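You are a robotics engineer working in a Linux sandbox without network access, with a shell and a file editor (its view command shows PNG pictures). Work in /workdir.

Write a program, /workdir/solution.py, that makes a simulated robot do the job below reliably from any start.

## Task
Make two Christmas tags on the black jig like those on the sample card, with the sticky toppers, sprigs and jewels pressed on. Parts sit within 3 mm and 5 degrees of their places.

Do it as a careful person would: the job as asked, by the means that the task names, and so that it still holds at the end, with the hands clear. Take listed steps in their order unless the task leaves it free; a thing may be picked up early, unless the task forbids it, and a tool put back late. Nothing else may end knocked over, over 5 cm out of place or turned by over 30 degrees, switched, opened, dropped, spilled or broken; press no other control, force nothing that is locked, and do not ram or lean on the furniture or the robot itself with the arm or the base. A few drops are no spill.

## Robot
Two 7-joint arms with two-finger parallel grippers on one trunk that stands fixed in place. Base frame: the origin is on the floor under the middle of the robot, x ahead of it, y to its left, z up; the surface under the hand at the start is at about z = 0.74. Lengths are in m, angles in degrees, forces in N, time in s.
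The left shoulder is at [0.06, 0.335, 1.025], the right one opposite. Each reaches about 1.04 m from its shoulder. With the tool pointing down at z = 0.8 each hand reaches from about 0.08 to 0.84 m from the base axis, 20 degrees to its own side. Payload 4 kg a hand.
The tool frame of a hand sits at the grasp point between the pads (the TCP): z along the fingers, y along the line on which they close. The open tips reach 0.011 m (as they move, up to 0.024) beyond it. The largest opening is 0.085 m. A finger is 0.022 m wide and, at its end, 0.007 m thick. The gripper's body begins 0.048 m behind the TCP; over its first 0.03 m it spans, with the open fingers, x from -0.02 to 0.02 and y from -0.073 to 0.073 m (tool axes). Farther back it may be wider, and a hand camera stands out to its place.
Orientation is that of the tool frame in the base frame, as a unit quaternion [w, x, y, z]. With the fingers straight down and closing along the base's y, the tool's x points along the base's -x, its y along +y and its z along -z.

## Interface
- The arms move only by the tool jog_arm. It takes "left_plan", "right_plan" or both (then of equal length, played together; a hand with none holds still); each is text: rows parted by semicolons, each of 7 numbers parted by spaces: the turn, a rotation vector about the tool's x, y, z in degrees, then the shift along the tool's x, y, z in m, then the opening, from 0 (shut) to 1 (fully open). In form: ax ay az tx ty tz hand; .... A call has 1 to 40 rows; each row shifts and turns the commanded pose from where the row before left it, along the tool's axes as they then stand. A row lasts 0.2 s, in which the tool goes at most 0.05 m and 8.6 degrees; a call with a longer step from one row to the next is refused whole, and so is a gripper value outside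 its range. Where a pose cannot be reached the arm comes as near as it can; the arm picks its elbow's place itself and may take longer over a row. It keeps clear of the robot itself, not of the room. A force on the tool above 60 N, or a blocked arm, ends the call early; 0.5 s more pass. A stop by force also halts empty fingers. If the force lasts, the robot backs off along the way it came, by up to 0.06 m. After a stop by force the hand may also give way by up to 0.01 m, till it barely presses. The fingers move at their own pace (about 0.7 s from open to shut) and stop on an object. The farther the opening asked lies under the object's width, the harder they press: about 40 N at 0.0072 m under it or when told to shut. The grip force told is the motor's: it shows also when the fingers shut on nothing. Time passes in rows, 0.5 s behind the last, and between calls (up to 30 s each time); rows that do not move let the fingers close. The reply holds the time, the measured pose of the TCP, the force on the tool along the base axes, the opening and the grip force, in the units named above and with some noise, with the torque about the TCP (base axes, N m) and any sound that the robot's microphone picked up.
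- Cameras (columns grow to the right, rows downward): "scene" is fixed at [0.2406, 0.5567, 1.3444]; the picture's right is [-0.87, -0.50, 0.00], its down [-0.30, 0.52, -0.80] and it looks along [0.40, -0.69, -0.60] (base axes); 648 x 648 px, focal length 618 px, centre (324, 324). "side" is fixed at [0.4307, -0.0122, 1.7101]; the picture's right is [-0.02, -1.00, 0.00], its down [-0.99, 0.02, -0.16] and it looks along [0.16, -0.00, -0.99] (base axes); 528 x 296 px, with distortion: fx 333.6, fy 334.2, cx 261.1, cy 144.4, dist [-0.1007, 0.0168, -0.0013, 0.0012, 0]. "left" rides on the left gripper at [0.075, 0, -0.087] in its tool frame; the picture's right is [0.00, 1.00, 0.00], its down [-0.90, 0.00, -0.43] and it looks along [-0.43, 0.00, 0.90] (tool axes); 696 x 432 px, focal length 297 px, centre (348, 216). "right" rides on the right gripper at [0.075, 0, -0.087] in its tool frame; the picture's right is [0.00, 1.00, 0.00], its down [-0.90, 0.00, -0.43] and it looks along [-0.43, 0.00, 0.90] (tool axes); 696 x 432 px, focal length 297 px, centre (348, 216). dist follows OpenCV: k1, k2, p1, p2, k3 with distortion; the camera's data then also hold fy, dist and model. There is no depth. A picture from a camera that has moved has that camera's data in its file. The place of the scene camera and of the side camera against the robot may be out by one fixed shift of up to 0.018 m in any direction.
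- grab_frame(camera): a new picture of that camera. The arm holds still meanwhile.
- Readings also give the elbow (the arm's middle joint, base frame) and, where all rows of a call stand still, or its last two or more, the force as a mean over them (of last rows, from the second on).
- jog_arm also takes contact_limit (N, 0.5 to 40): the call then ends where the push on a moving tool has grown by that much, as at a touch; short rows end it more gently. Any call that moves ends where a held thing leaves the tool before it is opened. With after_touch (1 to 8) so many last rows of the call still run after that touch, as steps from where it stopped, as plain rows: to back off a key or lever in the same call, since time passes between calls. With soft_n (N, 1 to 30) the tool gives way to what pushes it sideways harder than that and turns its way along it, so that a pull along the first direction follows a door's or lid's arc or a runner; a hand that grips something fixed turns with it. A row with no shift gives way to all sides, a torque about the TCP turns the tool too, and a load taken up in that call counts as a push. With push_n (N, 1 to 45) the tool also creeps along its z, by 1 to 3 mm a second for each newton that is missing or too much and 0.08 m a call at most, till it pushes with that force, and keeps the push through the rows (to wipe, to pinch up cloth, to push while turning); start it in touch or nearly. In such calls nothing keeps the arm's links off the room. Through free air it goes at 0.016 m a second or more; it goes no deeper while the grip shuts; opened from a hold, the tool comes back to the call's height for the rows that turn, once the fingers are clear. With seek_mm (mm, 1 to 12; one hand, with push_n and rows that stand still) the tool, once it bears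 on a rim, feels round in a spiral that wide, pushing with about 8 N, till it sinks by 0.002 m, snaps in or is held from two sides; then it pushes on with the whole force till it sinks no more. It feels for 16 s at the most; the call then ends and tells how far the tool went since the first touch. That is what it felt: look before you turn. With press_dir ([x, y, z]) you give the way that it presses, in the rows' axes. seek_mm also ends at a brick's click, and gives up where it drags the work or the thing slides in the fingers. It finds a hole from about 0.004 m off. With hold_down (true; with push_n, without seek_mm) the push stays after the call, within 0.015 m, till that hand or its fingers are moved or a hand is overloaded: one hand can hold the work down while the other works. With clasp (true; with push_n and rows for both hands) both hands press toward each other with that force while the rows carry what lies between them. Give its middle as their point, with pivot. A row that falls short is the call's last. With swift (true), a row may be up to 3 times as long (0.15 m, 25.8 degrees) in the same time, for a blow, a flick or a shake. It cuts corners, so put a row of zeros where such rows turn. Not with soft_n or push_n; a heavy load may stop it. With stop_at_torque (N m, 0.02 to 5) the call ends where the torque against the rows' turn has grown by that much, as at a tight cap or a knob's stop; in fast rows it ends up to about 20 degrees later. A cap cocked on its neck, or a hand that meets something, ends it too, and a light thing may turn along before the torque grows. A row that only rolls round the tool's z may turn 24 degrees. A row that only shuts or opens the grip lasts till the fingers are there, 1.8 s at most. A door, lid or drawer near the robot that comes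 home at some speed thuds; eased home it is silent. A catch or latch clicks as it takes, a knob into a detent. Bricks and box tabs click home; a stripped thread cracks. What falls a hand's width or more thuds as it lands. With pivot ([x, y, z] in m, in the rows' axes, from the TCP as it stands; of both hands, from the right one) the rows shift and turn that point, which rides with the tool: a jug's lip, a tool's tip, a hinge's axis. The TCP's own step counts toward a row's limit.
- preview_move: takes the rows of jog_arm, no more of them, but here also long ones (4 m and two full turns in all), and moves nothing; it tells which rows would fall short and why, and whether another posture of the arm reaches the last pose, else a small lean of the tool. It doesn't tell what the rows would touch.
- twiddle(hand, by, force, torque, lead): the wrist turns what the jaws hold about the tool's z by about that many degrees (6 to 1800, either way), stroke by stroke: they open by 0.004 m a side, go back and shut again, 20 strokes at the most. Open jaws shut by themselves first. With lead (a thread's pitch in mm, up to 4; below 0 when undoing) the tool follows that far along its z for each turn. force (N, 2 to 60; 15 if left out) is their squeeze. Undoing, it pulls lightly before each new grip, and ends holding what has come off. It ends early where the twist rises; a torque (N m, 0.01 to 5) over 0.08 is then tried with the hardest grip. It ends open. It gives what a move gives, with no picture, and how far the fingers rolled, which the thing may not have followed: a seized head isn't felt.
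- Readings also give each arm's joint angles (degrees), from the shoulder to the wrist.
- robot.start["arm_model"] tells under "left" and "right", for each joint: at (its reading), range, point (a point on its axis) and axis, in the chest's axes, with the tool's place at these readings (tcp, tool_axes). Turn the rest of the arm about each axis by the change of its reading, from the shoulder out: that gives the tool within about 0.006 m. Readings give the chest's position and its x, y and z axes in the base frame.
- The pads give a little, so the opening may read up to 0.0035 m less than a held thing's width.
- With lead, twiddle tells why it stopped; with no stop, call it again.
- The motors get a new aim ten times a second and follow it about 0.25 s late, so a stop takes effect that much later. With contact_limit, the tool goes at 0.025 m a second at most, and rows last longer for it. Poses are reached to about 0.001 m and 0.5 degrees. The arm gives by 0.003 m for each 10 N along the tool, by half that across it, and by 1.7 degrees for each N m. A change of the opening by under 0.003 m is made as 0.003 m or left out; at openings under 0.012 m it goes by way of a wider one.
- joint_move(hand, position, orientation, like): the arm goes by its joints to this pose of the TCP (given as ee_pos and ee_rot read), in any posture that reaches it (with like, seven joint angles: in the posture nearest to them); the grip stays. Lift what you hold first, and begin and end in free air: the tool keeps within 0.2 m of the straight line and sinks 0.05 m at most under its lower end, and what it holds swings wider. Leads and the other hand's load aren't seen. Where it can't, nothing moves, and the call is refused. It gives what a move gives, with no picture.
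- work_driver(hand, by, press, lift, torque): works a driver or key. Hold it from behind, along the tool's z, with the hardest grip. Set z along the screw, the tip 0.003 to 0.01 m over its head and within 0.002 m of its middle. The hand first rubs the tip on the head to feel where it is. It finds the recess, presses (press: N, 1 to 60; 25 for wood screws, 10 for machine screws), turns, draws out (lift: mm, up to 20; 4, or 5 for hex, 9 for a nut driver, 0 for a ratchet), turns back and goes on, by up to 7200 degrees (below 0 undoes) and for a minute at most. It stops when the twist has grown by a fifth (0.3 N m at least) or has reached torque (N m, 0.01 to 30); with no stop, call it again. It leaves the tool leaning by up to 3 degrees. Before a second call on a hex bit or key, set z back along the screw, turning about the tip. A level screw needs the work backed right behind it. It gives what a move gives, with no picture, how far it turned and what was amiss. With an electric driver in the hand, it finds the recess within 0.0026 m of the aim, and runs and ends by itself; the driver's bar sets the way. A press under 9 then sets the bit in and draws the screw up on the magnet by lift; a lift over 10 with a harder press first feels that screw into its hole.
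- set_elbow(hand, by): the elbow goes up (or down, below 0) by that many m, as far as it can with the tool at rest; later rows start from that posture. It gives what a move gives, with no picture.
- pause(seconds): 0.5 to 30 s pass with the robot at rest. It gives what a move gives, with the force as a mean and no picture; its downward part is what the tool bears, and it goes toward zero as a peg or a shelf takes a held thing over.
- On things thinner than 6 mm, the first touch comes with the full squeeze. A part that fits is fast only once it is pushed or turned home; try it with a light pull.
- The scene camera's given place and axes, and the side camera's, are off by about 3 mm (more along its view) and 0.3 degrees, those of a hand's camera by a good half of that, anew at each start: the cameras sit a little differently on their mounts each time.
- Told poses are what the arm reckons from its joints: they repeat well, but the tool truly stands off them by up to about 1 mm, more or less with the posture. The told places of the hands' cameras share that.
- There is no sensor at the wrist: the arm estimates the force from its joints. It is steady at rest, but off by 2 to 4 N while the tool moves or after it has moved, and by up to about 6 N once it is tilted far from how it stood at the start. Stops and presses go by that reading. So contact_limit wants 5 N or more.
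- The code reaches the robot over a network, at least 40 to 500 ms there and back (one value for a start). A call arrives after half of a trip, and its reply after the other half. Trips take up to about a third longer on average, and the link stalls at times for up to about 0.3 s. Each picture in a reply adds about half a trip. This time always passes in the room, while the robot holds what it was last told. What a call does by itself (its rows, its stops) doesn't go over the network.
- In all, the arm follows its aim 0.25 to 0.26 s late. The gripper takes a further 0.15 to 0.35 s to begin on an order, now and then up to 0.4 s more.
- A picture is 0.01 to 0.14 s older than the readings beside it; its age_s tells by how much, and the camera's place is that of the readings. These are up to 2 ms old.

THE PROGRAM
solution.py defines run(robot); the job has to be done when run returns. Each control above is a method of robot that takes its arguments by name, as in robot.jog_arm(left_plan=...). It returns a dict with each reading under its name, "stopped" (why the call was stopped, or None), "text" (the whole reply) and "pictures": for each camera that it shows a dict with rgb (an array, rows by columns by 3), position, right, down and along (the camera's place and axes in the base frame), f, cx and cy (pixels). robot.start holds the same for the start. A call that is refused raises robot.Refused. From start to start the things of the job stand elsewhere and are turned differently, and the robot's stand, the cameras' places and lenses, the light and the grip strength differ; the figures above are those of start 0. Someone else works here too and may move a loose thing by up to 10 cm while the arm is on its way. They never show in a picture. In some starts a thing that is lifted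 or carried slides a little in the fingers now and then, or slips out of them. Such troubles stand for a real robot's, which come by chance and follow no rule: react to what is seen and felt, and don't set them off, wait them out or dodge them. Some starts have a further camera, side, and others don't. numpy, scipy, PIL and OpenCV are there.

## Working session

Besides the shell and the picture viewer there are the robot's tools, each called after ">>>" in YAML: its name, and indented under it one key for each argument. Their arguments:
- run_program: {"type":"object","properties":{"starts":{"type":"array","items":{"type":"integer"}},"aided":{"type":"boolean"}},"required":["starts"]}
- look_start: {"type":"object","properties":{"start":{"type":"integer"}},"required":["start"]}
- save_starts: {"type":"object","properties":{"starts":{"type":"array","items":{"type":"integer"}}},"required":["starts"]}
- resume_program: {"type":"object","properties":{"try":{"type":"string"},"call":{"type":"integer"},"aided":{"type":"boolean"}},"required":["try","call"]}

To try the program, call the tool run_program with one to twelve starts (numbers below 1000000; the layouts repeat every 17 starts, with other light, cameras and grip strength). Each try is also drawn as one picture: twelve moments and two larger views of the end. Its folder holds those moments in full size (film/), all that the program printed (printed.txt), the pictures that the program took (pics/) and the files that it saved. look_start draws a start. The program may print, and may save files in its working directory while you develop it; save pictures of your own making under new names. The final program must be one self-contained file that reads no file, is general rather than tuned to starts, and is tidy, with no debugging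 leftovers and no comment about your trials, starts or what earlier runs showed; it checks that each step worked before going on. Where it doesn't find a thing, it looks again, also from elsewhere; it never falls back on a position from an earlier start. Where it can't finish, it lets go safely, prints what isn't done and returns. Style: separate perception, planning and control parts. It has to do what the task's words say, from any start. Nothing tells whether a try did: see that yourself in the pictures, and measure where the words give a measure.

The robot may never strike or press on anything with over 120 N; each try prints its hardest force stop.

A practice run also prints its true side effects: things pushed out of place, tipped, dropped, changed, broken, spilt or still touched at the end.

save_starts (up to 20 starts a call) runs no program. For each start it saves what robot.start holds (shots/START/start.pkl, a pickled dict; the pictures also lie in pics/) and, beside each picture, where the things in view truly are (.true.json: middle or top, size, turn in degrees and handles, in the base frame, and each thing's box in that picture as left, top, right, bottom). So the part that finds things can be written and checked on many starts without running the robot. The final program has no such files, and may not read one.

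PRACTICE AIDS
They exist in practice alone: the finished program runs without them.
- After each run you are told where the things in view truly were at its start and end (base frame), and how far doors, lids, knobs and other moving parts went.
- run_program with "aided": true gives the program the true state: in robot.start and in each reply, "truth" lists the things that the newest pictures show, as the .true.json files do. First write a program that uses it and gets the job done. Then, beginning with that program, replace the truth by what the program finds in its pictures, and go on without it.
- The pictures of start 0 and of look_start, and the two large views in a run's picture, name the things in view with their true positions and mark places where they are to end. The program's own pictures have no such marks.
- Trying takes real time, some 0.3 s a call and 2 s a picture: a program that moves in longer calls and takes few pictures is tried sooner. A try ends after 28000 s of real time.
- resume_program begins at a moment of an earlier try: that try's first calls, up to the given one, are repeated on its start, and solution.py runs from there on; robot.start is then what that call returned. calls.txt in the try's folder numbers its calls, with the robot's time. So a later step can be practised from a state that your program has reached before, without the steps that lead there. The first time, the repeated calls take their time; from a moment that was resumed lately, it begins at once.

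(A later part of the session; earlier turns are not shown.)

```bash
cd /workdir && cat src/e_control.py
```

```text
# --------------------------------------------------------------------------------------
# Control
# --------------------------------------------------------------------------------------

OVERSHOOT = 6 * MM  # how far past a surface a hand aims so as to feel it
MEETING = np.array([0.45, 0.0, 0.98])  # where a part goes from hand to hand
CORNER_PITCH = np.radians(35)  # with it, the corners of one hand's pads fit between the other's


class Arm:
    """One arm with its gripper and camera. side is 1 for the left and -1 for the right."""
    ROWS_PER_CALL = 40
    ROW_TURN = np.radians(8)
    CLEAR_HEIGHT = TABLE + 0.085
    TOUCH = 6.0
    GIVE = 0.72 * MM  # the aim runs ahead of the tool by this for each newton
    PUSH_LEAN = 0.28  # a push that is aimed straight down also drives outward from the shoulder

    def __init__(self, robot, side):
        self.robot, self.side = robot, side
        self.name = "left" if side > 0 else "right"
        self.height_error = 0.0
        self.mount_error = np.zeros(3)
        self.gains = np.ones(3)
        self.reading = robot.start
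        self.aim = self.tool
        self.opening = MAX_OPENING
        self.held_width = None
        self.rest_place = None  # pose and pitch at which the held thing can be put down
        self.strain = np.zeros(4)

    @property
    def tool(self):
        """The measured place and axes of the TCP."""
        w, x, y, z = self.reading[self.name + "_ee_rot"]
        place = np.array(self.reading[self.name + "_ee_pos"]) - self.height_error * UP
        return place, Rotation.from_quat([x, y, z, w]).as_matrix()

    @staticmethod
    def _stance(tool):
        """Pose and pitch for a place and axes."""
        place, axes = tool
        return np.r_[place, np.arctan2(-axes[0, 1], axes[1, 1])], np.arctan2(-axes[2, 0], -axes[2, 2])

    @property
    def pose(self):
        return self._stance(self.tool)[0]

    @property
    def pitch(self):
        return self._stance(self.aim)[1]

    @property
    def width(self):
        return self.reading[self.name + "_grip_width"]

    @property
    def upward_force(self):
        return self.reading[self.name + "_wrist_force"][2]

    @property
    def tip_height(self):
        pose, pitch = self._stance(self.tool)
        return pose[2] - tip_drop(self.width, pitch)

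    def _path(self, stops, step):
        """Places and axes, a row apart, from the aim through stops, each a pose and a pitch."""
        path, (pose, pitch) = [], self._stance(self.aim)
        here = np.r_[pose[:3], unwound(self.side, pose[3]), pitch]
        for pose, pitch in stops:
            there = np.r_[pose[:3], unwound(self.side, pose[3]), pitch]
            way = there - here
            count = max(np.linalg.norm(way[:3]) / step, np.linalg.norm(way[3:]) / self.ROW_TURN)
            for point in np.linspace(here, there, int(count) + 2)[1:]:
                path.append((point[:3] - beyond_reach(self.side, point[:4], point[4]), tool_axes(*point[3:])))
            here = there
        return path

    def _plan(self, path):
        rows = []
        for (start, axes), (end, end_axes) in zip([self.aim] + path, path):
            spin = Rotation.from_matrix(axes.T @ end_axes).as_rotvec(degrees=True)
            row = *spin, *(end - start) @ axes, self.opening / MAX_OPENING
            rows.append(" ".join(f"{value:.6f}" for value in row))
        return {self.name + "_plan": ";".join(rows)}

    def _play(self, path, **options):
        """Run a path. Returns why it was stopped, or None."""
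        stopped = None
        for first in range(0, len(path), self.ROWS_PER_CALL):
            piece = path[first:first + self.ROWS_PER_CALL]
            self.reading = self.robot.jog_arm(**self._plan(piece), **options)
            stopped = self.reading["stopped"]
            self.aim = self.tool if stopped else piece[-1]
            if stopped:
                break
        if self.held_width is not None and not self.holding():
            raise Trouble("it slipped from the fingers")
        return stopped

    def move(self, *stops, step=0.03):
        """Go through stops in free air and come to rest."""
        for allowed in (2.5 * MM, 5 * MM):
            path = self._path(stops, step)
            stopped = self._play(path + path[-1:])
            miss = np.linalg.norm(self.tool[0] - path[-1][0])
            if not stopped and miss < allowed:
                return
            self.aim, stops = self.tool, stops[-1:]
            only_let_go = stopped and "left the tool" in stopped and self.held_width is None
            if (stopped or miss > 10 * MM) and not only_let_go:
                break
        raise Trouble(f"the {self.name} arm did not get there ({stopped or 'it fell short'})")

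    def shift(self, by, step, force=TOUCH):
        """Shift and turn the aim gently. Returns whether this force stopped the hand."""
        aim, pitch = self._stance(self.aim)
        return bool(self._play(self._path([(aim + by, pitch)], step), contact_limit=force))

    def can_reach(self, stops):
        path = self._path(stops, 0.1)
        path = path[::-(len(path) // self.ROWS_PER_CALL + 1)][::-1]
        return "fall short" not in self.robot.preview_move(**self._plan(path))["text"]

    def route(self, pose, pitch, height=CLEAR_HEIGHT):
        """Stops that lead up to height, across, and down to pose."""
        here, own_pitch = self._stance(self.aim)
        stops = [(np.r_[here[:2], height, here[3]], own_pitch)] if here[2] < height - 1 * MM else []
        if pose[2] < height:
            stops.append((np.r_[pose[:2], height, pose[3]], pitch))
        return stops + [(pose, pitch)]

    def travel(self, pose, opening=None):
        """Take the empty hand to pose, as upright as its reach allows."""
        self.rise_to(self.CLEAR_HEIGHT)
        self.opening = self.opening if opening is None else opening
        self.move(*self.route(pose, least_pitch(self.side, pose)))

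    def rise_to(self, z, step=0.015):
        pose, pitch = self._stance(self.aim)
        if pose[2] < z - 1 * MM:
            self.move((np.r_[pose[:2], z, pose[3]], pitch), step=step)

    def settle(self, pose, tolerance=0.4 * MM):
        """Nudge the aim till the measured pose is at pose, or something is in the way."""
        for gain in (1.0, 0.7, 0.7, 0.7):
            error = np.r_[(pose - self.pose)[:3], wrap(pose[3] - self.pose[3])]
            if np.abs(error[:3]).max() < tolerance and abs(error[3]) < np.radians(0.6):
                return
            if self.shift(gain * error, 2 * MM):
                return

    def feel_down(self, z, step=1 * MM):
        """Lower the TCP toward z. Returns whether something stopped it."""
        return self.shift(np.array([0, 0, z - self.pose[2], 0]), step)

    def glide(self, *shifts):
        """Shift the aim slowly by each of these in turn, whatever the hand feels."""
        aim, pitch = self._stance(self.aim)
        path = self._path([(aim + shift, pitch) for shift in np.cumsum(shifts, axis=0)], 1.5 * MM)
        self._play(path + path[-1:])

    def bear_down(self, z, force):
        """Lower the TCP to z, where it meets a thing, and stay pushing on that with about this force."""
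        way = np.r_[turn(bearing(self.side, self.pose)) @ [-self.PUSH_LEAN, 0, -1], 0]
        unloaded, missing, gap = self.upward_force, force, self.pose[2] - z
        for _ in range(3):
            self.glide([0, 0, -gap, 0], missing * self.GIVE * way)
            self.strain = self.strain + missing * self.GIVE * way
            missing, gap = force - (self.upward_force - unloaded), 0
            if missing < force / 4:
                return
        self.ease_off(0.01)
        raise Trouble("nothing was felt under the fingers")

    def _sway(self, stops):
        if not any(beyond_reach(self.side, *stop).any() for stop in stops):
            self._play(self._path(stops, 3 * MM))

    def rock(self, angle, edge):
        """Pitch the hand about the line across its fingertips that lies edge from their middle."""
        aim, pitch = self._stance(self.aim)
        pivot = np.array([np.sign(angle) * edge, 0, tip_reach(self.width)])
        self._sway([(aim + np.r_[(self.aim[1] - tool_axes(aim[3], other)) @ pivot, 0], other)
                    for other in np.linspace(pitch, pitch + angle, 6)[1:]])

    def twist(self, angle, pivot):
        """Turn the hand about the upright line through pivot, away from the wrist's stop and back."""
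        aim, pitch = self._stance(self.aim)
        lever, yaws = (self.pose - pivot)[:3], self.side * angle * (1 - np.abs(np.linspace(-1, 1, 13)[1:]))
        self._sway([(aim + np.r_[turn(yaw) @ lever - lever, yaw], pitch) for yaw in yaws])

    def ease_off(self, height, dab=0.0):
        """Take back the push and rise by height. In between, dab once more with this share of the push."""
        strain, self.strain = self.strain, np.zeros(4)
        hop, rest = np.r_[1.5 * MM * UP, 0], np.zeros(4)
        again = [hop, -hop, dab * strain, rest, rest, -dab * strain] if dab else []
        self.glide(-strain, *again, np.r_[height * UP, 0])

    def wiggle(self, angle=np.radians(5)):
        """Turn the hand to and fro, which loosens a held thing that is stuck down."""
        aim, pitch = self._stance(self.aim)
        stops = [(aim + [0, 0, 0.5 * MM, yaw], pitch) for yaw in (angle, angle, -angle, -angle, 0)]
        self._play(self._path(stops, 2 * MM))

    def set_opening(self, opening):
        """Move the fingers, and wait till they are there or have closed on something."""
        self.opening = float(np.clip(opening, 0, MAX_OPENING))
        for _ in range(3):
            self._play([self.aim])
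            if abs(self.width - self.opening) < 1.5 * MM or self.holding():
                return

    def grasp(self, width, leeway=0.0):
        """Close on a thing of this width, or narrower by up to leeway. Returns whether one is
        held; if not, the fingers are open again."""
        opening = self.opening
        for expected in width - 3 * MM * np.arange(leeway // (3 * MM) + 1):
            self.set_opening(expected - SQUEEZE)
            if self.holding():
                break
        if self.holding() and abs(self.width - expected) < 3 * MM + leeway / 3:
            self.held_width, self.rest_place = self.width, (self.pose, self.pitch)
            return True
        self.set_opening(opening)
        return False

    def holding(self):
        return self.width > self.opening + 1 * MM and self.reading[self.name + "_grip_force"] > 4

    def release(self, gap=RELEASE_GAP):
        if self.held_width is not None:
            opening, self.held_width = self.held_width + 2 * gap, None
            self.set_opening(opening)

    def put_down(self):
        """Carry the held thing over its rest place, lower it till it touches and let it go."""
        pose, pitch = self.rest_place
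        above = pose + [0, 0, 0.01, 0]
        self.move(*self.route(above, pitch, max(above[2], self.pose[2]) + 0.015), step=0.02)
        self.settle(above)
        self.feel_down(TABLE + tip_drop(self.width, pitch) - OVERSHOOT, step=2 * MM)
        self.release()

    def roll(self, angle):
        """Turn the hand about its fingers' axis."""
        place, axes = self.aim
        path = [(place, axes @ turn(part)) for part in np.linspace(0, angle, int(abs(angle) / self.ROW_TURN) + 2)]
        self._play(path[1:] + path[-1:])

    def take_over(self, giver, spot, width, ground):
        """Take a thing from the other hand, crosswise and from its far side, which turns it over.
        spot is the middle of its near side in the giver's tool frame; ground is where it may be put down."""
        yaw, pitch, back = self.side * np.pi / 2, CORNER_PITCH - np.pi / 2, np.array([0, self.side, 0, 0])
        for arm in (self, giver):
            arm.rise_to(MEETING[2])
        giver.move((np.r_[MEETING, -yaw], -np.pi / 2), step=0.02)
        giver.roll(self.side * np.pi / 2)
        corner = giver.tool[0] + giver.tool[1] @ spot + 2.2 * MM * UP
        deepest = min(giver.width / 2 - 5 * MM, 3 * MM)  # past the thing, before the corner jams between the pads
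        tcp = np.r_[corner - tool_axes(yaw, pitch) @ [FINGER_HALF_WIDTH, 0, tip_reach(width)], yaw]
        try:
            self.opening = width + 2 * APPROACH_GAP
            self.move((tcp + 0.06 * back, pitch), (tcp + 12 * MM * back, pitch), step=0.02)
            for depth in (deepest, deepest - 1.5 * MM):
                self.settle(tcp + 10 * MM * back)
                self.shift(-(10 * MM + depth) * back, 1 * MM)
                if self.grasp(width):
                    break
            else:
                raise Trouble("the other hand could not take it")
            self.rest_place = np.r_[ground + tip_drop(width, CORNER_PITCH) * UP, 0], CORNER_PITCH
            giver.release()
        finally:
            self.move((tcp + 0.06 * back, pitch), step=0.01)
            giver.roll(-self.side * np.pi / 2)
            (giver if giver.held_width is None else self).park()

    def look(self):
        picture = dict(self.robot.grab_frame(camera=self.name)["pictures"][self.name])
        picture["position"] = np.array(picture["position"]) - self.height_error * UP
        return View(picture, self.tool, self.width, self.mount_error, self.gains)

    def look_from(self, pose):
        self.travel(pose, MAX_OPENING)
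        return self.look()

    def set_height(self, error):
        """Take in that the arm's heights read this much too high."""
        self.height_error += error
        self.aim = (self.aim[0] - error * UP, self.aim[1])

    @property
    def parking(self):
        return np.array([0.42, 0.38 * self.side, 1.0, np.radians(40) * self.side])

    def park(self):
        if apart(self.pose, self.parking) > 0.02:
            self.travel(self.parking)

    def unfold(self):
        """Go to the parking place in the elbow-out posture that unwound() counts on."""
        axes = tool_axes(self.parking[3], 0)
        x, y, z, w = Rotation.from_matrix(axes).as_quat()
        try:
            self.reading = self.robot.joint_move(hand=self.name, position=self.parking[:3].tolist(),
                                                 orientation=[w, x, y, z], like=ELBOW_OUT)
            self.aim = self.tool
        except self.robot.Refused:
            self.park()
```

```bash
cd /workdir && cat dev.py; cat tmp/x61.py; cat tmp/x62.py; cat mkstate.py
```

```text
# ======== development logging (not part of the final program) ========
import pickle, builtins, time as _time
def print(*a, **k):
    if 'file' in k: return builtins.print(*a, **k)
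    with open('dev.txt', 'a') as o: builtins.print(*a, file=o)
    if not str(a[0]).startswith((' ', '==', 'calib', 'sample', 'jig')): builtins.print(*a)
def _f(p): return None if p is None else '(%.1f %.1f %.1f %.1f)' % (*(np.array(p[:3]) * 1e3), np.degrees(wrap(p[3])))
_STATE = {'n': 0, 'truth': None, 'tag': '', 'calls': 0, 'arms': {}}
_NAMES = {'berry sprig': 'berry', 'fir sprig': 'fir sprig', 'white topper': 'white joy', 'gold topper': 'gold joy', 'silver jewel': 'silver jewel', 'gold jewel': 'gold jewel', 'rainbow tag': 'thick rainbow', 'burgundy tag': 'thick burgundy'}
def _true(shape, pose):
    c = [t for t in _STATE['truth'] or [] if _NAMES.get(shape.name, '#') in t['name']]
    return min(c, key=lambda t: apart(t['centre'], pose)) if c else None
def _truth(shape, pose):
    t = _true(shape, pose)
    return 'TRUE %d %d z%d yaw %d tilt %s' % (round(t['centre'][0]*1e3), round(t['centre'][1]*1e3), round(t['foot_top_z'][0]*1e3), t['yaw'] + 90, t['tilt']) if t else ''
class _Robot:
    def __init__(s, r): s._r = r; s.start = r.start; s.Refused = r.Refused
    def __getattr__(s, k):
        f = getattr(s._r, k)
        def g(**a):
            r = f(**a)
            _STATE['calls'] += 1
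            h = 'left' if 'left_plan' in a or a.get('hand') == 'left' else 'right'
            if k in ('jog_arm', 'joint_move'):
                rows = a.get(h + '_plan', '').split(';')
                tot = np.array([[float(x) for x in row.split()] for row in rows]).sum(0)[3:6] * 1e3 if k == 'jog_arm' else np.zeros(3)
                with open('log.txt', 'a') as o: print(_STATE['calls'], r['clock'], h, len(rows), 'G' if 'contact_limit' in a else '-', tot.round(1).tolist(), r[h + '_ee_pos'], 'F', r[h + '_wrist_force'], 'w', r[h + '_grip_width'], r[h + '_grip_force'], (r['stopped'] or '')[:90], file=o)
            if k == 'grab_frame': _STATE['truth'] = r.get('truth')
            elif k == 'preview_move':
                if 'fall short' in r['text']: print('      preview:', r['text'][:160].replace('\n', ' '))
            elif r.get('stopped') and 'as much as was asked' not in r['stopped']: print('      STOP call %d t=%s' % (_STATE['calls'], r['clock']), r[h + '_ee_pos'], r['stopped'][:100])
            return r
        return g
def _wrap(cls, name, after):
    f = getattr(cls, name)
    def g(self, *a, **k):
        r = f(self, *a, **k); after(self, r, *a, **k); return r
    setattr(cls, name, g)
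def _look2(self):
    picture = dict(self.robot.grab_frame(camera=self.name)["pictures"][self.name])
    picture["position"] = np.array(picture["position"]) - self.height_error * UP
    import inspect as _i
    who = [f.function for f in _i.stack()[1:5] if f.function not in ('look_from', '<listcomp>')][0]
    _STATE['n'] += 1
    small = dict(picture); small['rgb'] = cv2.imencode('.png', picture['rgb'])[1]
    pickle.dump(dict(picture=small, tool=self.tool, width=self.width, mount=self.mount_error, gains=self.gains, truth=_STATE['truth'], who=who, task=_STATE['tag'], side=self.side, call=_STATE['calls']), open('v%03d_%s.pkl' % (_STATE['n'], who), 'wb'))
    return View(picture, self.tool, self.width, self.mount_error, self.gains)
Arm.look = _look2
_wrap(Job, 'find_fixture', lambda s, r, sh, sp: print(sh.name, _f(r)))
_wrap(Job, 'calibrate', lambda s, r, a: print('calib', a.name, 'h %.1f' % (a.height_error * 1e3), 'mount', (a.mount_error * 1e3).round(1), 'gains', a.gains.round(2), 'jig', _f(s.jig), 't', a.reading['clock']))
_wrap(Job, 'read_sample', lambda s, r, t: print('sample v%d' % _STATE['n'], ' '.join('%s(%.1f %.1f %.1f)' % (k.part.shape.name[:6], *k.place[:2] * 1e3, np.degrees(k.place[3])) for k in s.tasks if k.base and k.base.part is t)))
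_wrap(Job, 'approach', lambda s, r, a, t, v, g: print('   approach v%d' % _STATE['n'], _f(g), '->', r and '%s grip %s pitch %.0f spin %.0f off %.1f gap %.1f' % (_f(r[0]), _f(r[1].grip.pose), np.degrees(r[1].grip.pitch), np.degrees(r[1].spin), np.hypot(*r[1].offset[:2]) * 1e3, r[1].gap * 1e3), _truth(t.part.shape, g)))
_wrap(Arm, 'grasp', lambda s, r, w, l=0: print('   grasp', r, 'call', _STATE['calls'], 'want %.1f got %.1f force %s' % (w * 1e3, s.width * 1e3, s.reading[s.name + '_grip_force']), 'at', _f(s.pose)))
_wrap(Job, 'examine', lambda s, r, a, t, g: print('   examine v%d' % _STATE['n'], _f(g), '->', r and '%s %s grip %s pitch %.0f clear %.1f w %.1f gap %.1f %s' % (type(r[1]).__name__, _f(r[0]), _f(r[1].grip.pose), np.degrees(r[1].grip.pitch), r[1].grip.clearance * 1e3, r[1].grip.width * 1e3, r[1].gap * 1e3, 'FLIP' * bool(getattr(r[1], 'turn_over', 0)))))
_loc = locate
def locate(shape, views, middle, allowed):
    p = _loc(shape, views, middle, allowed)
    print('      locate v%d' % _STATE['n'], type(shape).__name__, p is not None and '%s tilt %.0f %.0f q %s side %s' % (_f(p), *np.degrees(p[4:]), ' '.join('%.2f' % shape.quality(v, p) for v in views), shape.shows_this_side(views, p)), _truth(shape, middle))
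    return p
_VAR = {}
_bd = Arm.bear_down
def _bd2(self, z, force):
    f0, c0 = np.array(self.reading[self.name + '_wrist_force']), _STATE['calls']; _bd(self, z, force)
    print('   press F', (np.array(self.reading[self.name + '_wrist_force']) - f0).round(1), 'calls', _STATE['calls'] - c0, 'dz %.1f' % ((self.pose[2] - z) * 1e3), _f(self.pose), 'pitch %.0f w %.1f' % (np.degrees(self.pitch), self.width * 1e3), 'call', _STATE['calls'])
Arm.bear_down = _bd2
_sf, _ca, _SH = share_followed, came_along, []
def share_followed(*a):
    _SH.append(_sf(*a)); return _SH[-1]
def came_along(shape, pose, tag, a, b):
    _SH.clear(); r = _ca(shape, pose, tag, a, b); t = _true(shape, pose)
    stuck = t and (t['foot_top_z'][0] > .7595 or t['tilt'] > 2)
    print(('%s CLING' % shape.name if r or stuck else '   ') + ' followed v%d %s' % (_STATE['n'], ','.join('%.2f' % x for x in _SH)), _truth(shape, pose))
    return r
_wrap(Job, 'seize', lambda s, r, a, t, p, plan: print('   seized clear %.1f pitch %.0f' % (plan.grip.clearance * 1e3, np.degrees(plan.grip.pitch))))
_wrap(Job, 'inspect', lambda s, r, t: print('   inspect', r, 'call', _STATE['calls']) if not r else None)
_track, _tri, _held = track, triangulate, track_held
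def track(shape, view, guess, **k):
    p, q = _track(shape, view, guess, **k)
    extra = ' freez %.1f' % ((refine(shape, [view], p, 0.4 * MM, free_height=True)[2] - p[2]) * 1e3) if isinstance(shape, Tinted) else ''
    print('      track v%d' % _STATE['n'], shape.name, 'rel', _f(relative(guess, p)), 'abs', _f(p), 'q %.2f' % q + extra, _truth(shape, p))
    return p, q
def track_held(shape, view, gripped, yaw, floor):
    p, q = _held(shape, view, gripped, yaw, floor)
    print('      held v%d' % _STATE['n'], 'slide', _f(relative(np.r_[gripped[:3], yaw], p + [0, 0, 0, yaw - gripped[3]])), 'abs', _f(p), 'q %.2f' % q, _truth(shape, p))
    return p, q
def triangulate(shape, s):
    p = _tri(shape, s); print('      tri', _f(p), 'q', ['%.2f' % shape.quality(v, p) for v, _ in s]); return p
_feel = Arm.feel_down
def _feel2(self, z, **k):
    r = _feel(self, z, **k)
    if r: print('      touch (to %.1f)' % (z * 1e3), _f(self.pose), self.reading[self.name + '_wrist_force'])
    return r
Arm.feel_down = _feel2
_co = Job.advance
def _co2(self, task):
    _STATE['tag'] = str(task); print('==', task, 'PRESS' if task.laid else 'LAY', task.failures, _f(self.target(task)), 't', max(a.reading['clock'] for a in self.arms.values()), 'cpu %.0f' % _time.process_time(), 'call', _STATE['calls']); _co(self, task)
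Job.advance = _co2
def run(robot):
    job = Job(_Robot(robot)); job.run()
    pickle.dump([(str(t), t.place, t.pose) for t in job.tasks], open('tasks.pkl', 'wb'))
    print('END t', max(a.reading['clock'] for a in job.arms.values()), 'cpu %.0f' % _time.process_time(), 'call', _STATE['calls'])
    if robot.start.get('truth') is not None: final_check(job)
def final_check(job):
    """Measure the placed parts against the sample's true layout, then stand each tag on edge."""
    robot, arms = job.robot._r, job.arms
    SAMPLE = {'gold joy': [(-4.2, .3, -1.2)], 'gold jewel': [(31.2, 14.1, 0), (-29, -17.2, 0), (-40.9, 6.1, 0)], 'white joy': [(-4.2, 0, 0)], 'berry': [(-40.8, 8.3, 0)], 'fir sprig': [(30.7, 3.2, 8.2)], 'silver jewel': [(-30.8, -18, 0)]}
    Arm.feel_down = _feel
    for task in job.tasks:
        if task.base or not task.done: continue
        side = job.side_of(task.pose); arm = job.arm(side); pose = task.pose
        def state():
            ts = robot.grab_frame(camera=arm.name)['truth']
            tag = min((t for t in ts if 'thick' in t['name']), key=lambda t: np.linalg.norm(np.array(t['centre']) - arm.tool[0]))
            return tag, [t for t in ts if any(k in t['name'] for k in SAMPLE) and np.linalg.norm(np.array(t['centre']) - tag['centre']) < .05]
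        tcp = np.r_[pose[:2], .756 - .005 + tip_reach(.058), pose[3]]
        arm.travel(tcp + [0, 0, .04, 0], .066); tag, before = state()
        tp = lambda t: np.r_[t['centre'], np.radians(t['yaw'] + 90)]
        out = []
        for t in before:
            r = relative(tp(tag), tp(t)); key = [k for k in SAMPLE if k in t['name']][0]
            w = min(SAMPLE[key], key=lambda w: apart(w, r * 1e3))
            out.append('%s %.1f%s%s' % (key[:6], apart(w, r * 1e3), '' if 'jewel' in key else '/%.0f' % (np.degrees(r[3]) - w[2]), ' TILT%d' % t['tilt'] if t['tilt'] > 1 else ''))
        print('FINAL', tag['name'], 'z', tag['foot_top_z'], ', '.join(out))
        arm.feel_down(tcp[2], step=.003); arm.settle(tcp, .0007); arm.grasp(.058)
        local = lambda t: (np.array(t['centre']) - arm.tool[0]) @ arm.tool[1]
        mine = [k for k in job.tasks if k.base is task and k.pose is not None]
        was = [local(min(before, key=lambda t: apart(t['centre'], k.pose))) - local(tag) for k in mine]
        try:
            arm.move((tcp + [0, 0, .02, 0], 0), step=.004)
            arm.move((np.array([.55, side * .2, .95, 0]), 0), step=.02)
            arm.move((np.array([.62, side * .2, .95, 0]), np.radians(80)), step=.02)
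            arm.reading = robot.pause(seconds=1); tag, after = state()
            print('BONDS tilt', tag['tilt'], ', '.join('%s %s' % (k.part.shape.name[:6], 'ok' if any(np.linalg.norm(local(t) - local(tag) - w) < .004 for t in after) else 'LOST') for k, w in zip(mine, was)))
            arm.move((np.array([.55, side * .2, .95, 0]), 0), step=.02)
            arm.move((np.array([.40, side * .15, .80, 0]), 0), step=.02); arm.feel_down(.75, step=.002); arm.release()
        except Trouble as e: print('BONDS test broke off:', e); arm.release()
        arm.park()
import collections
def run(robot):
    global PEELS
    raw = robot; job = restore(_Robot(robot)); arm = job.arms[1]; arm.opening = 0
    base = PEELS.copy(); count = collections.Counter()
    arm.move((np.r_[.644, -.049, .80, arm.pose[3]], 0))
    for task in job.tasks:
        task.laid = True; task.pose = job.target(task) if task.base is None or task.base.pose is not None else None
    silver = [t for t in job.tasks if t.part.shape is SILVER_JEWEL][0]
    PEELS = base[[4, 0, 1, 6]]
    touch = plan_press(SILVER_JEWEL, 1, silver.pose, job.obstacles(silver))
    job.peel_off(arm, SILVER_JEWEL, silver.pose, touch)
    mine = [t for t in job.tasks if t.part.shape in (FIR_SPRIG, BERRY_SPRIG, SILVER_JEWEL)]
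    k = 0
    for it in range(75):
        task = mine[[0, 1, 1, 0, 2][it % 5]]
        PEELS = base[[2, 4, 6, 0, 1, 3, 5]]
        try:
            if it < 5 or task.failures:
                print('inspect', task, job.inspect(task), _f(task.pose is not None and relative(job.target(task), task.pose)) if task.pose is not None else None); task.failures = 0
                if not task.laid: job.advance(task); task.failures = 1; continue
            print('== %s PRESS' % task); count[str(task)] += 1
            job.press_on(task)
        except Trouble as e:
            print(it, task, e); task.failures = 1; job.let_go(task)
    print(count)
def run(robot):
    job = restore(_Robot(robot))
    for task in job.tasks:
        task.laid = task.pressed = True; task.left_at = task.pose = job.target(task)
    tag = [t for t in job.tasks if t.part.shape is RAINBOW_TAG][0]; job.unsettle(tag)
    [t for t in job.tasks if t.part.shape is FIR_SPRIG][0].failures = 1
    job.prepare = lambda: None
    job.run(); job.tasks = [t for t in job.tasks if t is tag or t.base is tag]; final_check(job)
"""print code that rebuilds the Job after prepare, from a run's dev.txt and tasks.pkl"""
import sys,re,pickle,numpy as np
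run=sys.argv[1]; txt=open(f'/workdir/runs/{run}/dev.txt').read()
num=lambda s:[float(x) for x in s.split()]
cal={m[1]:(float(m[2]),num(m[3]),num(m[4])) for m in re.finditer(r'calib (\w+) h (\S+) mount \[(.*?)\] gains \[(.*?)\]',txt)}
jig=num(re.findall(r'calib .* jig \((.*?)\)',txt)[-1]); card=num(re.search(r'sample card \((.*?)\)',txt)[1])
tasks=[(n,np.round(p,5).tolist()) for n,p,_ in pickle.load(open(f'/workdir/runs/{run}/tasks.pkl','rb'))]
print(f'''
def restore(robot):
    job = Job(robot); P = lambda p: np.r_[np.array(p[:3]) * MM, np.radians(p[3])]
    job.jig, job.card = P({jig}), P({card})
    for arm in job.arms.values():
        h, mount, gains = {cal}[arm.name]
        arm.set_height(h * MM); arm.mount_error = np.array(mount) * MM; arm.gains = np.array(gains); arm.opening = min(arm.width, MAX_OPENING)
    parts = {{p.shape.name: p for p in TAGS + sum(TRIMMINGS.values(), [])}}
    for name, place in {tasks}:
        part = parts[name.split(' on ')[0]]
        if ' on ' in name: job.tasks.append(Task(part, base, np.array(place), compose(base.sample, place)))
        else:
            base = Task(part, None, np.array(place), compose(job.card, SAMPLE_TAGS[part.shape])); job.tasks.append(base)
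    return job
''')
```

```bash
cd /workdir && ls -d runs/083* && grep -n "PRESS\|press F\|BONDS\|FINAL\|followed" runs/083_start36/dev.txt | cut -c1-200; grep -n "class Jewel" -A48 src/c_models.py
```

```text
runs/083_start34
runs/083_start36
runs/083_start37
runs/083_start39
runs/083_start40
runs/083_start41
runs/083_start42
runs/083_start43
runs/083_start45
runs/083_start47
131:== silver jewel on the rainbow tag PRESS 0 (545.2 -50.4 758.0 0.4) t 511.6 cpu 107 call 300
133:   press F [-0.1 -0.7  5.2] calls 2 dz -2.1 (545.8 -52.8 785.4 120.2) pitch -0 w 10.8 call 310
134:    followed v76 0.12,0.12 TRUE 544 -50 z758 yaw 109 tilt 0
138:== white topper on the rainbow tag PRESS 0 (570.9 -31.6 758.0 -0.2) t 538.3 cpu 107 call 318
140:   press F [ 1.5 -0.1  4.9] calls 1 dz -0.5 (570.7 -32.1 786.9 -0.5) pitch -0 w 0.0 call 327
141:    followed v81 0.00,0.00 TRUE 571 -32 z758 yaw 0 tilt 0
145:== fir sprig on the rainbow tag PRESS 0 (606.3 -28.4 758.0 8.0) t 557.8 cpu 109 call 335
147:   press F [-0.2  0.8  5.1] calls 2 dz -0.2 (606.4 -28.8 786.8 98.4) pitch -0 w 0.0 call 342
148:fir sprig CLING followed v86 1.00 TRUE 606 -29 z762 yaw 8 tilt 3
149:   press F [ 0.4 -0.7  7.4] calls 1 dz -0.1 (606.2 -29.0 786.9 98.4) pitch -0 w 0.0 call 348
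150:    followed v88 0.12,0.00 TRUE 606 -29 z758 yaw 8 tilt 0
153:== silver jewel on the rainbow tag PRESS 0 (544.5 -49.8 758.0 0.1) t 587.0 cpu 110 call 355
155:   press F [ 0.6 -0.4  5. ] calls 2 dz -2.6 (544.9 -51.8 784.9 120.3) pitch -0 w 11.2 call 365
156:    followed v92 0.00,0.00 TRUE 544 -50 z758 yaw 105 tilt 0
160:== white topper on the rainbow tag PRESS 0 (570.5 -31.7 758.0 -0.3) t 609.3 cpu 110 call 373
162:   press F [-0.5 -0.3  4.7] calls 1 dz -0.4 (570.6 -32.5 787.0 -0.1) pitch -0 w 0.0 call 382
163:    followed v97 0.00,0.00 TRUE 571 -32 z758 yaw 0 tilt 0
167:== fir sprig on the rainbow tag PRESS 1 (605.6 -28.4 758.0 7.9) t 629.4 cpu 112 call 390
171:   press F [1.  0.6 6.4] calls 1 dz -0.2 (605.3 -29.4 786.8 98.4) pitch -0 w 0.0 call 401
172:    followed v103 0.00,0.00 TRUE 605 -29 z758 yaw 8 tilt 0
176:== berry sprig on the rainbow tag PRESS 0 (533.3 -23.2 758.0 0.1) t 655.6 cpu 113 call 409
178:   press F [0.3 1.3 5.1] calls 1 dz -0.1 (534.5 -23.0 786.9 105.6) pitch -0 w 0.0 call 415
179:    followed v108 0.00,0.00 TRUE 534 -23 z758 yaw 1 tilt 0
183:== gold jewel on the burgundy tag PRESS 0 (546.4 -135.5 758.0 -0.3) t 678.2 cpu 114 call 423
185:   press F [ 1.2 -0.4  4.8] calls 2 dz -2.4 (543.4 -136.4 784.4 14.6) pitch -0 w 11.2 call 434
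186:    followed v113 0.12,0.00 TRUE 547 -136 z758 yaw 0 tilt 0
192:== gold jewel on the burgundy tag PRESS 0 (605.5 -104.7 758.0 -0.4) t 710.0 cpu 115 call 444
194:   press F [-0.8  1.1  4.9] calls 2 dz -2.4 (606.4 -103.2 784.4 15.4) pitch -0 w 11.2 call 451
195:    followed v119 0.12,0.12 TRUE 606 -102 z758 yaw 1 tilt 0
199:== gold jewel on the burgundy tag PRESS 0 (534.0 -112.1 758.0 -0.3) t 731.4 cpu 115 call 459
201:   press F [2.4 0.1 4.9] calls 2 dz -2.5 (533.8 -111.8 784.3 15.3) pitch -0 w 11.2 call 466
202:    followed v124 0.00,-0.12 TRUE 534 -111 z758 yaw 0 tilt 0
206:== gold topper on the burgundy tag PRESS 0 (569.8 -119.4 758.0 -1.9) t 751.2 cpu 116 call 474
208:   press F [-0.5  0.8  5.5] calls 1 dz -0.8 (570.6 -119.3 786.6 -1.0) pitch -0 w 0.0 call 480
209:    followed v129 0.00,0.00 TRUE 571 -118 z758 yaw 0 tilt 0
217:FINAL thick burgundy tag z [0.756, 0.758] gold j 1.4/1, gold j 2.1, gold j 2.2, gold j 1.9
219:BONDS tilt 80 gold t ok, gold j LOST, gold j ok, gold j LOST
220:FINAL thick rainbow tag z [0.756, 0.758] white  1.0/0, fir sp 1.2/-0, berry 0.9/1, silver 1.0
222:BONDS tilt 80 berry  ok, fir sp ok, white  ok, silver ok
182:class Jewel(Edged):
183-    """A round faceted stone, known by its colour and by the rim of its crown."""
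184-    symmetry = 10
185-    least_seen = 0.45
186-    map_step = 0.6 * MM
187-    height_doubt = 6.5 * MM
188-    RADIUS, WALL, HEIGHT = 6.0 * MM, 3.3 * MM, 6.5 * MM
189-    profile = np.array([(RADIUS, 0), (RADIUS, WALL), (4.6 * MM, 5.3 * MM), (2.85 * MM, HEIGHT)])
190-    facet_damping = 0.5
191-
192-    def __init__(self, name, colour, colour_range):
193-        drawing = Drawing(8)
194-        drawing.stroke(colour, 2 * self.RADIUS / MM, [(0, 0)])
195-        super().__init__(name, drawing, self.HEIGHT, circle_edges((0, 0), self.RADIUS, self.WALL, 64))
196-        self.tint, self.colour_range = chroma(np.array(colour, float)), colour_range
197-        self.foot = np.zeros((1, 3))
198-        self.crown = np.vstack([circle_edges((0, 0), r * MM, 5 * MM, 8 * r)[:, :3] for r in (1, 2, 3, 4)])
199-
200-    def _off_colour(self, rgb):
201-        return np.linalg.norm(chroma(rgb) - self.tint, axis=-1)
202-
203-    def _has_colour(self, rgb):
204-        """From 0 to 1."""
205-        return 1 / (1 + (self._off_colour(rgb) / self.colour_range) ** 4)
206-
207-    def _colour_share(self, view, pose):
208-        rgb, seen = view.read(spread(pose, self.crown))
209-        return weighted_mean(self._has_colour(rgb), seen)[0]
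210-
211-    def _rim(self, view, poses):
212-        """Points along the outline that the stone has from this camera."""
213-        places = np.atleast_2d(poses)[:, None, :3]
214-        ray = places[0, 0] - view.origin
215-        spans = self.profile[:, 0] - np.outer(self.normals @ ray / ray[2], self.profile[:, 1])
216-        radius, z = self.profile[np.argmax(spans, axis=1)].T
217-        return places + radius[:, None] * self.normals + z[:, None] * UP
218-
219-    def edge(self, inner, outer):
220-        """Facets differ in brightness alone, so edges within the stone's colour count for little."""
221-        within = self.facet_damping * self._has_colour(outer)
222-        return colour_contrast(inner, outer) * self._has_colour(inner) * (1 - within)
223-
224-    def _strength(self, view, poses, width, shift=0.0):
225-        return self._across(view, self._rim(view, poses) + shift * self.normals, width * self.normals)
226-
227-    def likeness(self, rgb, seen, yaws):
228-        """How well the stone's colour fills a disc, and how it stands out on its weaker sides."""
229-        def shifted(offset):
230-            return cv2.warpAffine(rgb, np.c_[np.eye(2), -offset[::-1] / self.map_step], seen.shape[::-1])
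--
271:class JewelBack(Jewel):
272-    """The flat, shiny back of a stone."""
273-    profile = np.array([(Jewel.RADIUS, Jewel.HEIGHT)])
274-    facet_damping = 0.0
275-
276-    def shows_this_side(self, views, pose):
277-        return not super().shows_this_side(views, pose)
278-
279-
280-class Mirror(Jewel):
281-    """A colourless stone. Its wall looks like the ground, and glare on its top can outshine its rim."""
282-    profile = Jewel.profile[1:]
283-    facet_damping = 0.7
284-
285-    def quality(self, view, pose):
286-        """High where it is no darker than the ground and stands out all round: by having
287-        no colour, or by more than the ground varies."""
288-        (inner, outer, beyond), seen = self._beside_rim(view, pose, -2.5, 1, 3)
289-        step = colour_contrast(inner, outer) * self._has_colour(inner)
290-        stands_out = (step > np.maximum(colour_contrast(outer, beyond), 0.3)) & seen
291-        brightness = min(inner.mean() / (0.9 * outer.mean() + 1), 1)
292-        on_grey = (stands_out.mean() * brightness * min(self._colour_share(view, pose) / 0.85, 1)) ** 2
293-        return max(float(on_grey), super().quality(view, pose) * brightness ** 2)
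294-
295-
296-class MirrorBack(JewelBack, Mirror):
297-    """The back of a colourless stone."""
298-
299-
300-class HeldMirror(Mirror):
301-    """A colourless stone between the black fingers: it is dark but for its flat top."""
302-    least_seen = 0.8
303-
304-    def edge(self, inner, outer):
305-        return contrast(inner, outer) * (outer.sum(axis=-1) > inner.sum(axis=-1))
306-
307-    def _strength(self, view, poses, width, shift=0.0):
308-        """Contrast across the far side of its outline and the near side of its top."""
309-        places, normals = np.atleast_2d(poses)[:, None, :3], self.normals
310-        ray = places[0, 0] - view.origin
311-        far = normals @ ray / np.hypot(ray[0], ray[1]) > 0.6
312-        rim, rim_seen = super()._strength(view, poses, width, shift)
313-        top_edge = places + (self.profile[-1, 0] + shift) * normals + self.HEIGHT * UP
314-        top, top_seen = self._across(view, top_edge, -width * normals)
315-        return np.where(far, rim, top), np.where(far, rim_seen, top_seen)
316-
317-    def quality(self, view, pose):
318-        return Edged.quality(self, view, pose)
319-
```

```bash
cd /workdir && for d in runs/083_* runs/078_*; do echo $d; grep -A6 "jewel.*PRESS" $d/dev.txt | grep "press F" | cut -c1-140; done
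```

```text
runs/083_start34
   press F [-1.  -2.1  5.6] calls 2 dz -2.2 (543.4 0.6 785.3 120.0) pitch -0 w 10.3 call 304
   press F [-0.7  0.9  5.7] calls 2 dz -1.6 (546.0 -85.4 785.2 29.1) pitch -0 w 11.2 call 371
   press F [-0.2  1.8  4.2] calls 2 dz -1.3 (604.7 -53.9 785.5 14.7) pitch -0 w 10.3 call 389
   press F [ 1.1 -0.2  5.9] calls 1 dz -1.2 (533.4 -61.9 785.6 30.2) pitch -0 w 10.8 call 406
runs/083_start36
   press F [-0.1 -0.7  5.2] calls 2 dz -2.1 (545.8 -52.8 785.4 120.2) pitch -0 w 10.8 call 310
   press F [ 0.6 -0.4  5. ] calls 2 dz -2.6 (544.9 -51.8 784.9 120.3) pitch -0 w 11.2 call 365
   press F [ 1.2 -0.4  4.8] calls 2 dz -2.4 (543.4 -136.4 784.4 14.6) pitch -0 w 11.2 call 434
   press F [-0.8  1.1  4.9] calls 2 dz -2.4 (606.4 -103.2 784.4 15.4) pitch -0 w 11.2 call 451
   press F [2.4 0.1 4.9] calls 2 dz -2.5 (533.8 -111.8 784.3 15.3) pitch -0 w 11.2 call 466
runs/083_start37
   press F [ 0.8 -2.1  5.5] calls 2 dz -2.3 (596.1 47.3 785.2 120.1) pitch -0 w 10.8 call 504
   press F [-0.2 -1.2  4.8] calls 2 dz -2.7 (597.1 47.7 784.8 -29.7) pitch -0 w 11.7 call 648
   press F [ 0.2 -0.5  6.9] calls 1 dz -0.8 (596.9 47.4 787.9 -29.4) pitch -0 w 0.0 call 656
   press F [ 0.6 -0.2  5.2] calls 2 dz -2.2 (595.0 47.9 785.3 120.6) pitch -0 w 10.8 call 691
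   press F [-0.8 -3.2  4.8] calls 1 dz -1.4 (595.3 -35.7 785.4 29.4) pitch -0 w 10.3 call 757
   press F [2.2 1.1 4.5] calls 1 dz -1.3 (583.7 -12.3 785.5 29.0) pitch -0 w 10.8 call 773
   press F [1.1 1.5 5.1] calls 1 dz -1.4 (657.1 -2.8 785.4 -15.9) pitch -0 w 10.3 call 790
   press F [1.1 0.8 4.7] calls 2 dz -1.5 (597.4 -34.6 785.3 29.4) pitch -0 w 10.8 call 872
   press F [2.9 0.5 4.7] calls 2 dz -1.6 (585.0 -12.2 785.2 29.7) pitch -0 w 10.8 call 888
   press F [0.8 0.8 5.4] calls 2 dz -1.6 (593.0 -37.5 785.2 30.1) pitch -0 w 10.8 call 942
   press F [1.1 0.8 7.6] calls 1 dz -1.3 (595.1 -35.8 785.5 29.5) pitch -0 w 10.3 call 1110
   press F [ 1.  -1.6  4.3] calls 1 dz -1.2 (584.1 -11.7 785.6 16.2) pitch -0 w 10.3 call 1126
runs/083_start39
   press F [-0.7  0.1  5.1] calls 2 dz -1.6 (494.9 -35.6 785.2 29.5) pitch -0 w 10.9 call 375
   press F [1.3 0.9 4.7] calls 1 dz -1.5 (483.2 -11.3 785.3 29.8) pitch -0 w 10.6 call 392
   press F [0.4 0.6 5.1] calls 2 dz -1.7 (556.5 -2.8 785.1 14.9) pitch -0 w 10.6 call 407
runs/083_start40
   press F [0.1 0.5 5. ] calls 2 dz -2.3 (545.0 -1.2 785.2 119.7) pitch -0 w 10.8 call 318
   press F [ 0.9 -0.8  5.2] calls 2 dz -2.3 (544.4 -2.6 785.2 120.2) pitch -0 w 10.8 call 409
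   press F [-0.1 -0.6  4.7] calls 2 dz -2.3 (544.0 -2.2 785.2 119.9) pitch -0 w 10.8 call 480
   press F [0.2 0.8 5.2] calls 2 dz -1.9 (545.5 -83.8 784.9 28.6) pitch -0 w 11.2 call 545
   press F [0.8 1.  4.4] calls 1 dz -1.5 (605.9 -53.1 785.3 14.3) pitch -0 w 10.4 call 559
   press F [0.7 1.  4.8] calls 1 dz -1.4 (533.7 -62.5 785.4 29.2) pitch -0 w 10.8 call 576
runs/083_start41
   press F [-0.9 -0.3  6. ] calls 2 dz -2.2 (543.5 -0.8 785.3 119.6) pitch -0 w 10.8 call 296
   press F [ 0.6 -0.1  5.2] calls 1 dz -1.5 (543.7 -85.8 785.3 14.9) pitch -0 w 10.5 call 362
   press F [1.3 0.5 5.3] calls 2 dz -1.4 (605.9 -53.8 785.4 -74.6) pitch -0 w 10.5 call 380
   press F [1.2 0.6 5. ] calls 1 dz -1.1 (533.3 -61.8 785.7 30.1) pitch -0 w 10.5 call 396
   press F [0.3 0.2 6. ] calls 2 dz -1.9 (542.9 -86.6 784.9 15.1) pitch -0 w 11.1 call 430
   press F [-0.5 -0.2  7.8] calls 1 dz -0.6 (543.0 -86.5 788.1 15.1) pitch -0 w 0.0 call 436
   press F [-0.2  0.   4.2] calls 1 dz -1.4 (546.6 -88.2 785.4 -44.9) pitch -0 w 10.5 call 456
   press F [0.8 1.  4.2] calls 1 dz -1.4 (606.9 -54.9 785.4 -13.9) pitch -0 w 10.5 call 473
   press F [0.  0.4 5.5] calls 2 dz -1.6 (533.3 -61.9 785.2 15.3) pitch -0 w 10.5 call 488
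runs/083_start42
   press F [ 0.3 -0.8  5.9] calls 2 dz -1.9 (592.5 -51.4 785.6 120.2) pitch -0 w 10.3 call 506
   press F [0.5 0.6 4.5] calls 2 dz -1.9 (592.2 -50.4 785.6 119.2) pitch -0 w 10.3 call 574
   press F [ 1.4 -1.4  4.9] calls 2 dz -2.0 (591.9 -51.5 785.5 119.9) pitch -0 w 10.3 call 630
   press F [0.1 2.  5.3] calls 2 dz -1.6 (584.4 -112.2 785.2 15.2) pitch -0 w 10.3 call 698
   press F [1.  1.  5.7] calls 2 dz -1.7 (593.9 -136.0 785.1 15.3) pitch -0 w 10.3 call 714
   press F [-1.  -2.7  6.3] calls 2 dz -1.7 (657.3 -101.7 785.1 15.4) pitch -0 w 10.8 call 731
runs/083_start43
   press F [-1.1  0.9  5.3] calls 2 dz -2.3 (544.5 -0.6 785.2 120.3) pitch -0 w 10.9 call 305
   press F [-0.8 -0.1  6.4] calls 2 dz -1.5 (543.8 -85.1 785.3 15.3) pitch -0 w 10.9 call 373
   press F [0.3 0.2 4.9] calls 1 dz -1.3 (605.8 -52.5 785.5 15.2) pitch -0 w 10.4 call 390
   press F [-0.3  0.   5. ] calls 1 dz -1.2 (531.9 -62.3 785.6 15.2) pitch -0 w 10.4 call 406
runs/083_start45
   press F [0.5 0.2 4.7] calls 2 dz -2.2 (492.4 -0.3 785.3 119.7) pitch -0 w 10.8 call 418
   press F [ 1.4 -0.7  5.9] calls 2 dz -1.5 (495.8 -85.0 785.3 30.3) pitch -0 w 10.8 call 484
   press F [ 0.5 -0.3  6.1] calls 2 dz -2.1 (482.1 -61.8 784.7 15.2) pitch -0 w 11.2 call 499
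   press F [0.8 0.5 4.7] calls 1 dz -1.4 (555.6 -54.0 785.4 -14.8) pitch -0 w 10.8 call 518
runs/083_start47
   press F [-1.1 -1.8  5.3] calls 3 dz -2.6 (645.0 -51.7 784.9 120.3) pitch -0 w 10.9 call 316
   press F [0.  0.5 5.5] calls 2 dz -1.5 (706.9 -102.6 785.3 15.1) pitch -0 w 10.5 call 383
   press F [0.2 1.1 5.3] calls 2 dz -1.4 (644.1 -135.5 785.4 15.1) pitch -0 w 10.5 call 398
   press F [1.6 0.2 5.5] calls 2 dz -1.4 (634.3 -112.9 785.4 14.7) pitch -0 w 10.5 call 413
runs/078_start1
   press F [-0.1  0.8  4.9] calls 2 dz -2.6 (593.7 50.7 784.9 120.4) pitch -0 w 10.8 call 316
   press F [0.1 0.1 5.3] calls 2 dz -1.5 (594.2 -36.7 785.3 30.3) pitch -0 w 10.8 call 377
   press F [-1.4 -1.3  4.3] calls 1 dz -1.3 (582.8 -11.4 785.5 14.8) pitch -0 w 10.3 call 394
   press F [0.  0.2 5.1] calls 2 dz -1.5 (654.3 -1.9 785.3 -15.6) pitch -0 w 10.3 call 409
runs/078_start10
   press F [-1.   0.6  4.7] calls 2 dz -2.2 (542.8 98.2 785.3 120.7) pitch -0 w 10.9 call 318
   press F [0.3 1.  5.7] calls 3 dz -1.4 (545.4 13.7 785.4 30.3) pitch -0 w 11.3 call 384
   press F [0.1 0.4 5.4] calls 2 dz -1.5 (533.9 37.3 785.3 15.4) pitch -0 w 10.9 call 402
   press F [0.8 2.2 5. ] calls 2 dz -2.2 (604.5 45.8 784.6 15.2) pitch -0 w 11.3 call 419
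   press F [-0.5  0.2  9.9] calls 1 dz -0.5 (605.4 47.0 788.2 15.3) pitch -0 w 0.0 call 427
   press F [-0.4  0.8  5. ] calls 2 dz -1.8 (546.6 14.1 785.0 29.4) pitch -0 w 11.3 call 441
   press F [-0.5 -1.1  4.2] calls 2 dz -2.5 (532.8 37.3 784.3 14.9) pitch -0 w 11.7 call 456
   press F [-0.2 -4.  10.9] calls 1 dz -0.7 (532.9 38.5 788.0 14.9) pitch -0 w 0.0 call 464
   press F [1.2 2.3 4.9] calls 1 dz -1.4 (545.7 12.8 785.4 29.5) pitch -0 w 10.9 call 478
   press F [-1.9 -0.2  4.2] calls 1 dz -1.5 (533.9 37.9 785.3 30.0) pitch -0 w 10.9 call 494
   press F [-0.9  0.4  5.3] calls 2 dz -1.8 (605.0 46.9 785.0 14.9) pitch -0 w 10.9 call 513
runs/078_start13
   press F [ 1.4 -1.3  5. ] calls 3 dz -2.0 (645.5 -51.7 785.5 120.5) pitch -0 w 10.9 call 311
   press F [2.1 0.5 7.4] calls 1 dz -0.3 (646.4 -51.2 788.4 120.5) pitch -0 w 0.0 call 317
   press F [-1.9 -1.1  5.3] calls 3 dz -2.1 (644.3 -135.3 784.7 14.5) pitch -0 w 11.3 call 847
   press F [-0.2  0.4  7.9] calls 1 dz -1.0 (645.4 -134.4 787.7 14.5) pitch -0 w 0.8 call 853
   press F [1.4 0.2 4.9] calls 2 dz -1.4 (644.3 -134.6 785.4 13.4) pitch -0 w 10.5 call 910
   press F [-0.3  0.4  5.1] calls 1 dz -1.5 (633.2 -111.1 785.3 14.9) pitch -0 w 10.5 call 924
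   press F [2.2 0.7 4.2] calls 1 dz -1.5 (708.0 -103.4 785.3 15.1) pitch -0 w 10.5 call 940
runs/078_start27
   press F [-0.6 -1.   5.6] calls 2 dz -1.9 (544.7 98.4 785.6 119.7) pitch -0 w 10.3 call 528
   press F [-0.2  1.   5.5] calls 2 dz -2.0 (543.7 97.6 785.5 30.6) pitch -0 w 10.6 call 623
   press F [-1.1 -1.   5.2] calls 2 dz -2.0 (543.7 97.9 785.5 120.7) pitch -0 w 10.3 call 679
   press F [ 0.9 -0.2  5.1] calls 1 dz -1.3 (545.9 13.3 785.5 29.1) pitch -0 w 10.3 call 743
   press F [-0.4  0.8  5.2] calls 1 dz -1.1 (535.6 36.8 785.7 30.0) pitch -0 w 10.3 call 760
   press F [0.4 0.2 5.6] calls 1 dz -1.3 (607.6 46.8 785.5 15.2) pitch -0 w 10.3 call 774
runs/078_start30
   press F [-0.8  0.2  4.8] calls 2 dz -2.0 (644.4 -51.8 785.5 120.9) pitch -0 w 10.3 call 543
   press F [ 1.1 -0.2  4.6] calls 2 dz -1.8 (642.9 -49.7 785.7 135.4) pitch -0 w 10.3 call 649
   press F [-1.  -0.8  5.5] calls 2 dz -1.5 (644.5 -134.8 785.3 15.1) pitch -0 w 10.3 call 717
   press F [1.4 1.  5.7] calls 2 dz -1.5 (634.7 -112.5 785.3 14.5) pitch -0 w 10.8 call 734
   press F [ 1.5 -0.3  4.9] calls 2 dz -1.6 (705.3 -102.4 785.2 15.1) pitch -0 w 10.3 call 750
runs/078_start4
   press F [-1.2  0.8  4.5] calls 2 dz -2.1 (543.1 -100.1 785.4 120.4) pitch -0 w 10.8 call 327
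   press F [2.  0.6 5.7] calls 1 dz -1.7 (543.9 -185.1 785.1 14.9) pitch -0 w 10.4 call 396
   press F [ 0.9 -0.9  5.5] calls 2 dz -1.6 (605.1 -154.1 785.2 -14.9) pitch -0 w 10.4 call 411
   press F [0.3 0.8 6.7] calls 2 dz -1.6 (533.1 -162.3 785.2 14.9) pitch -0 w 10.8 call 426
```

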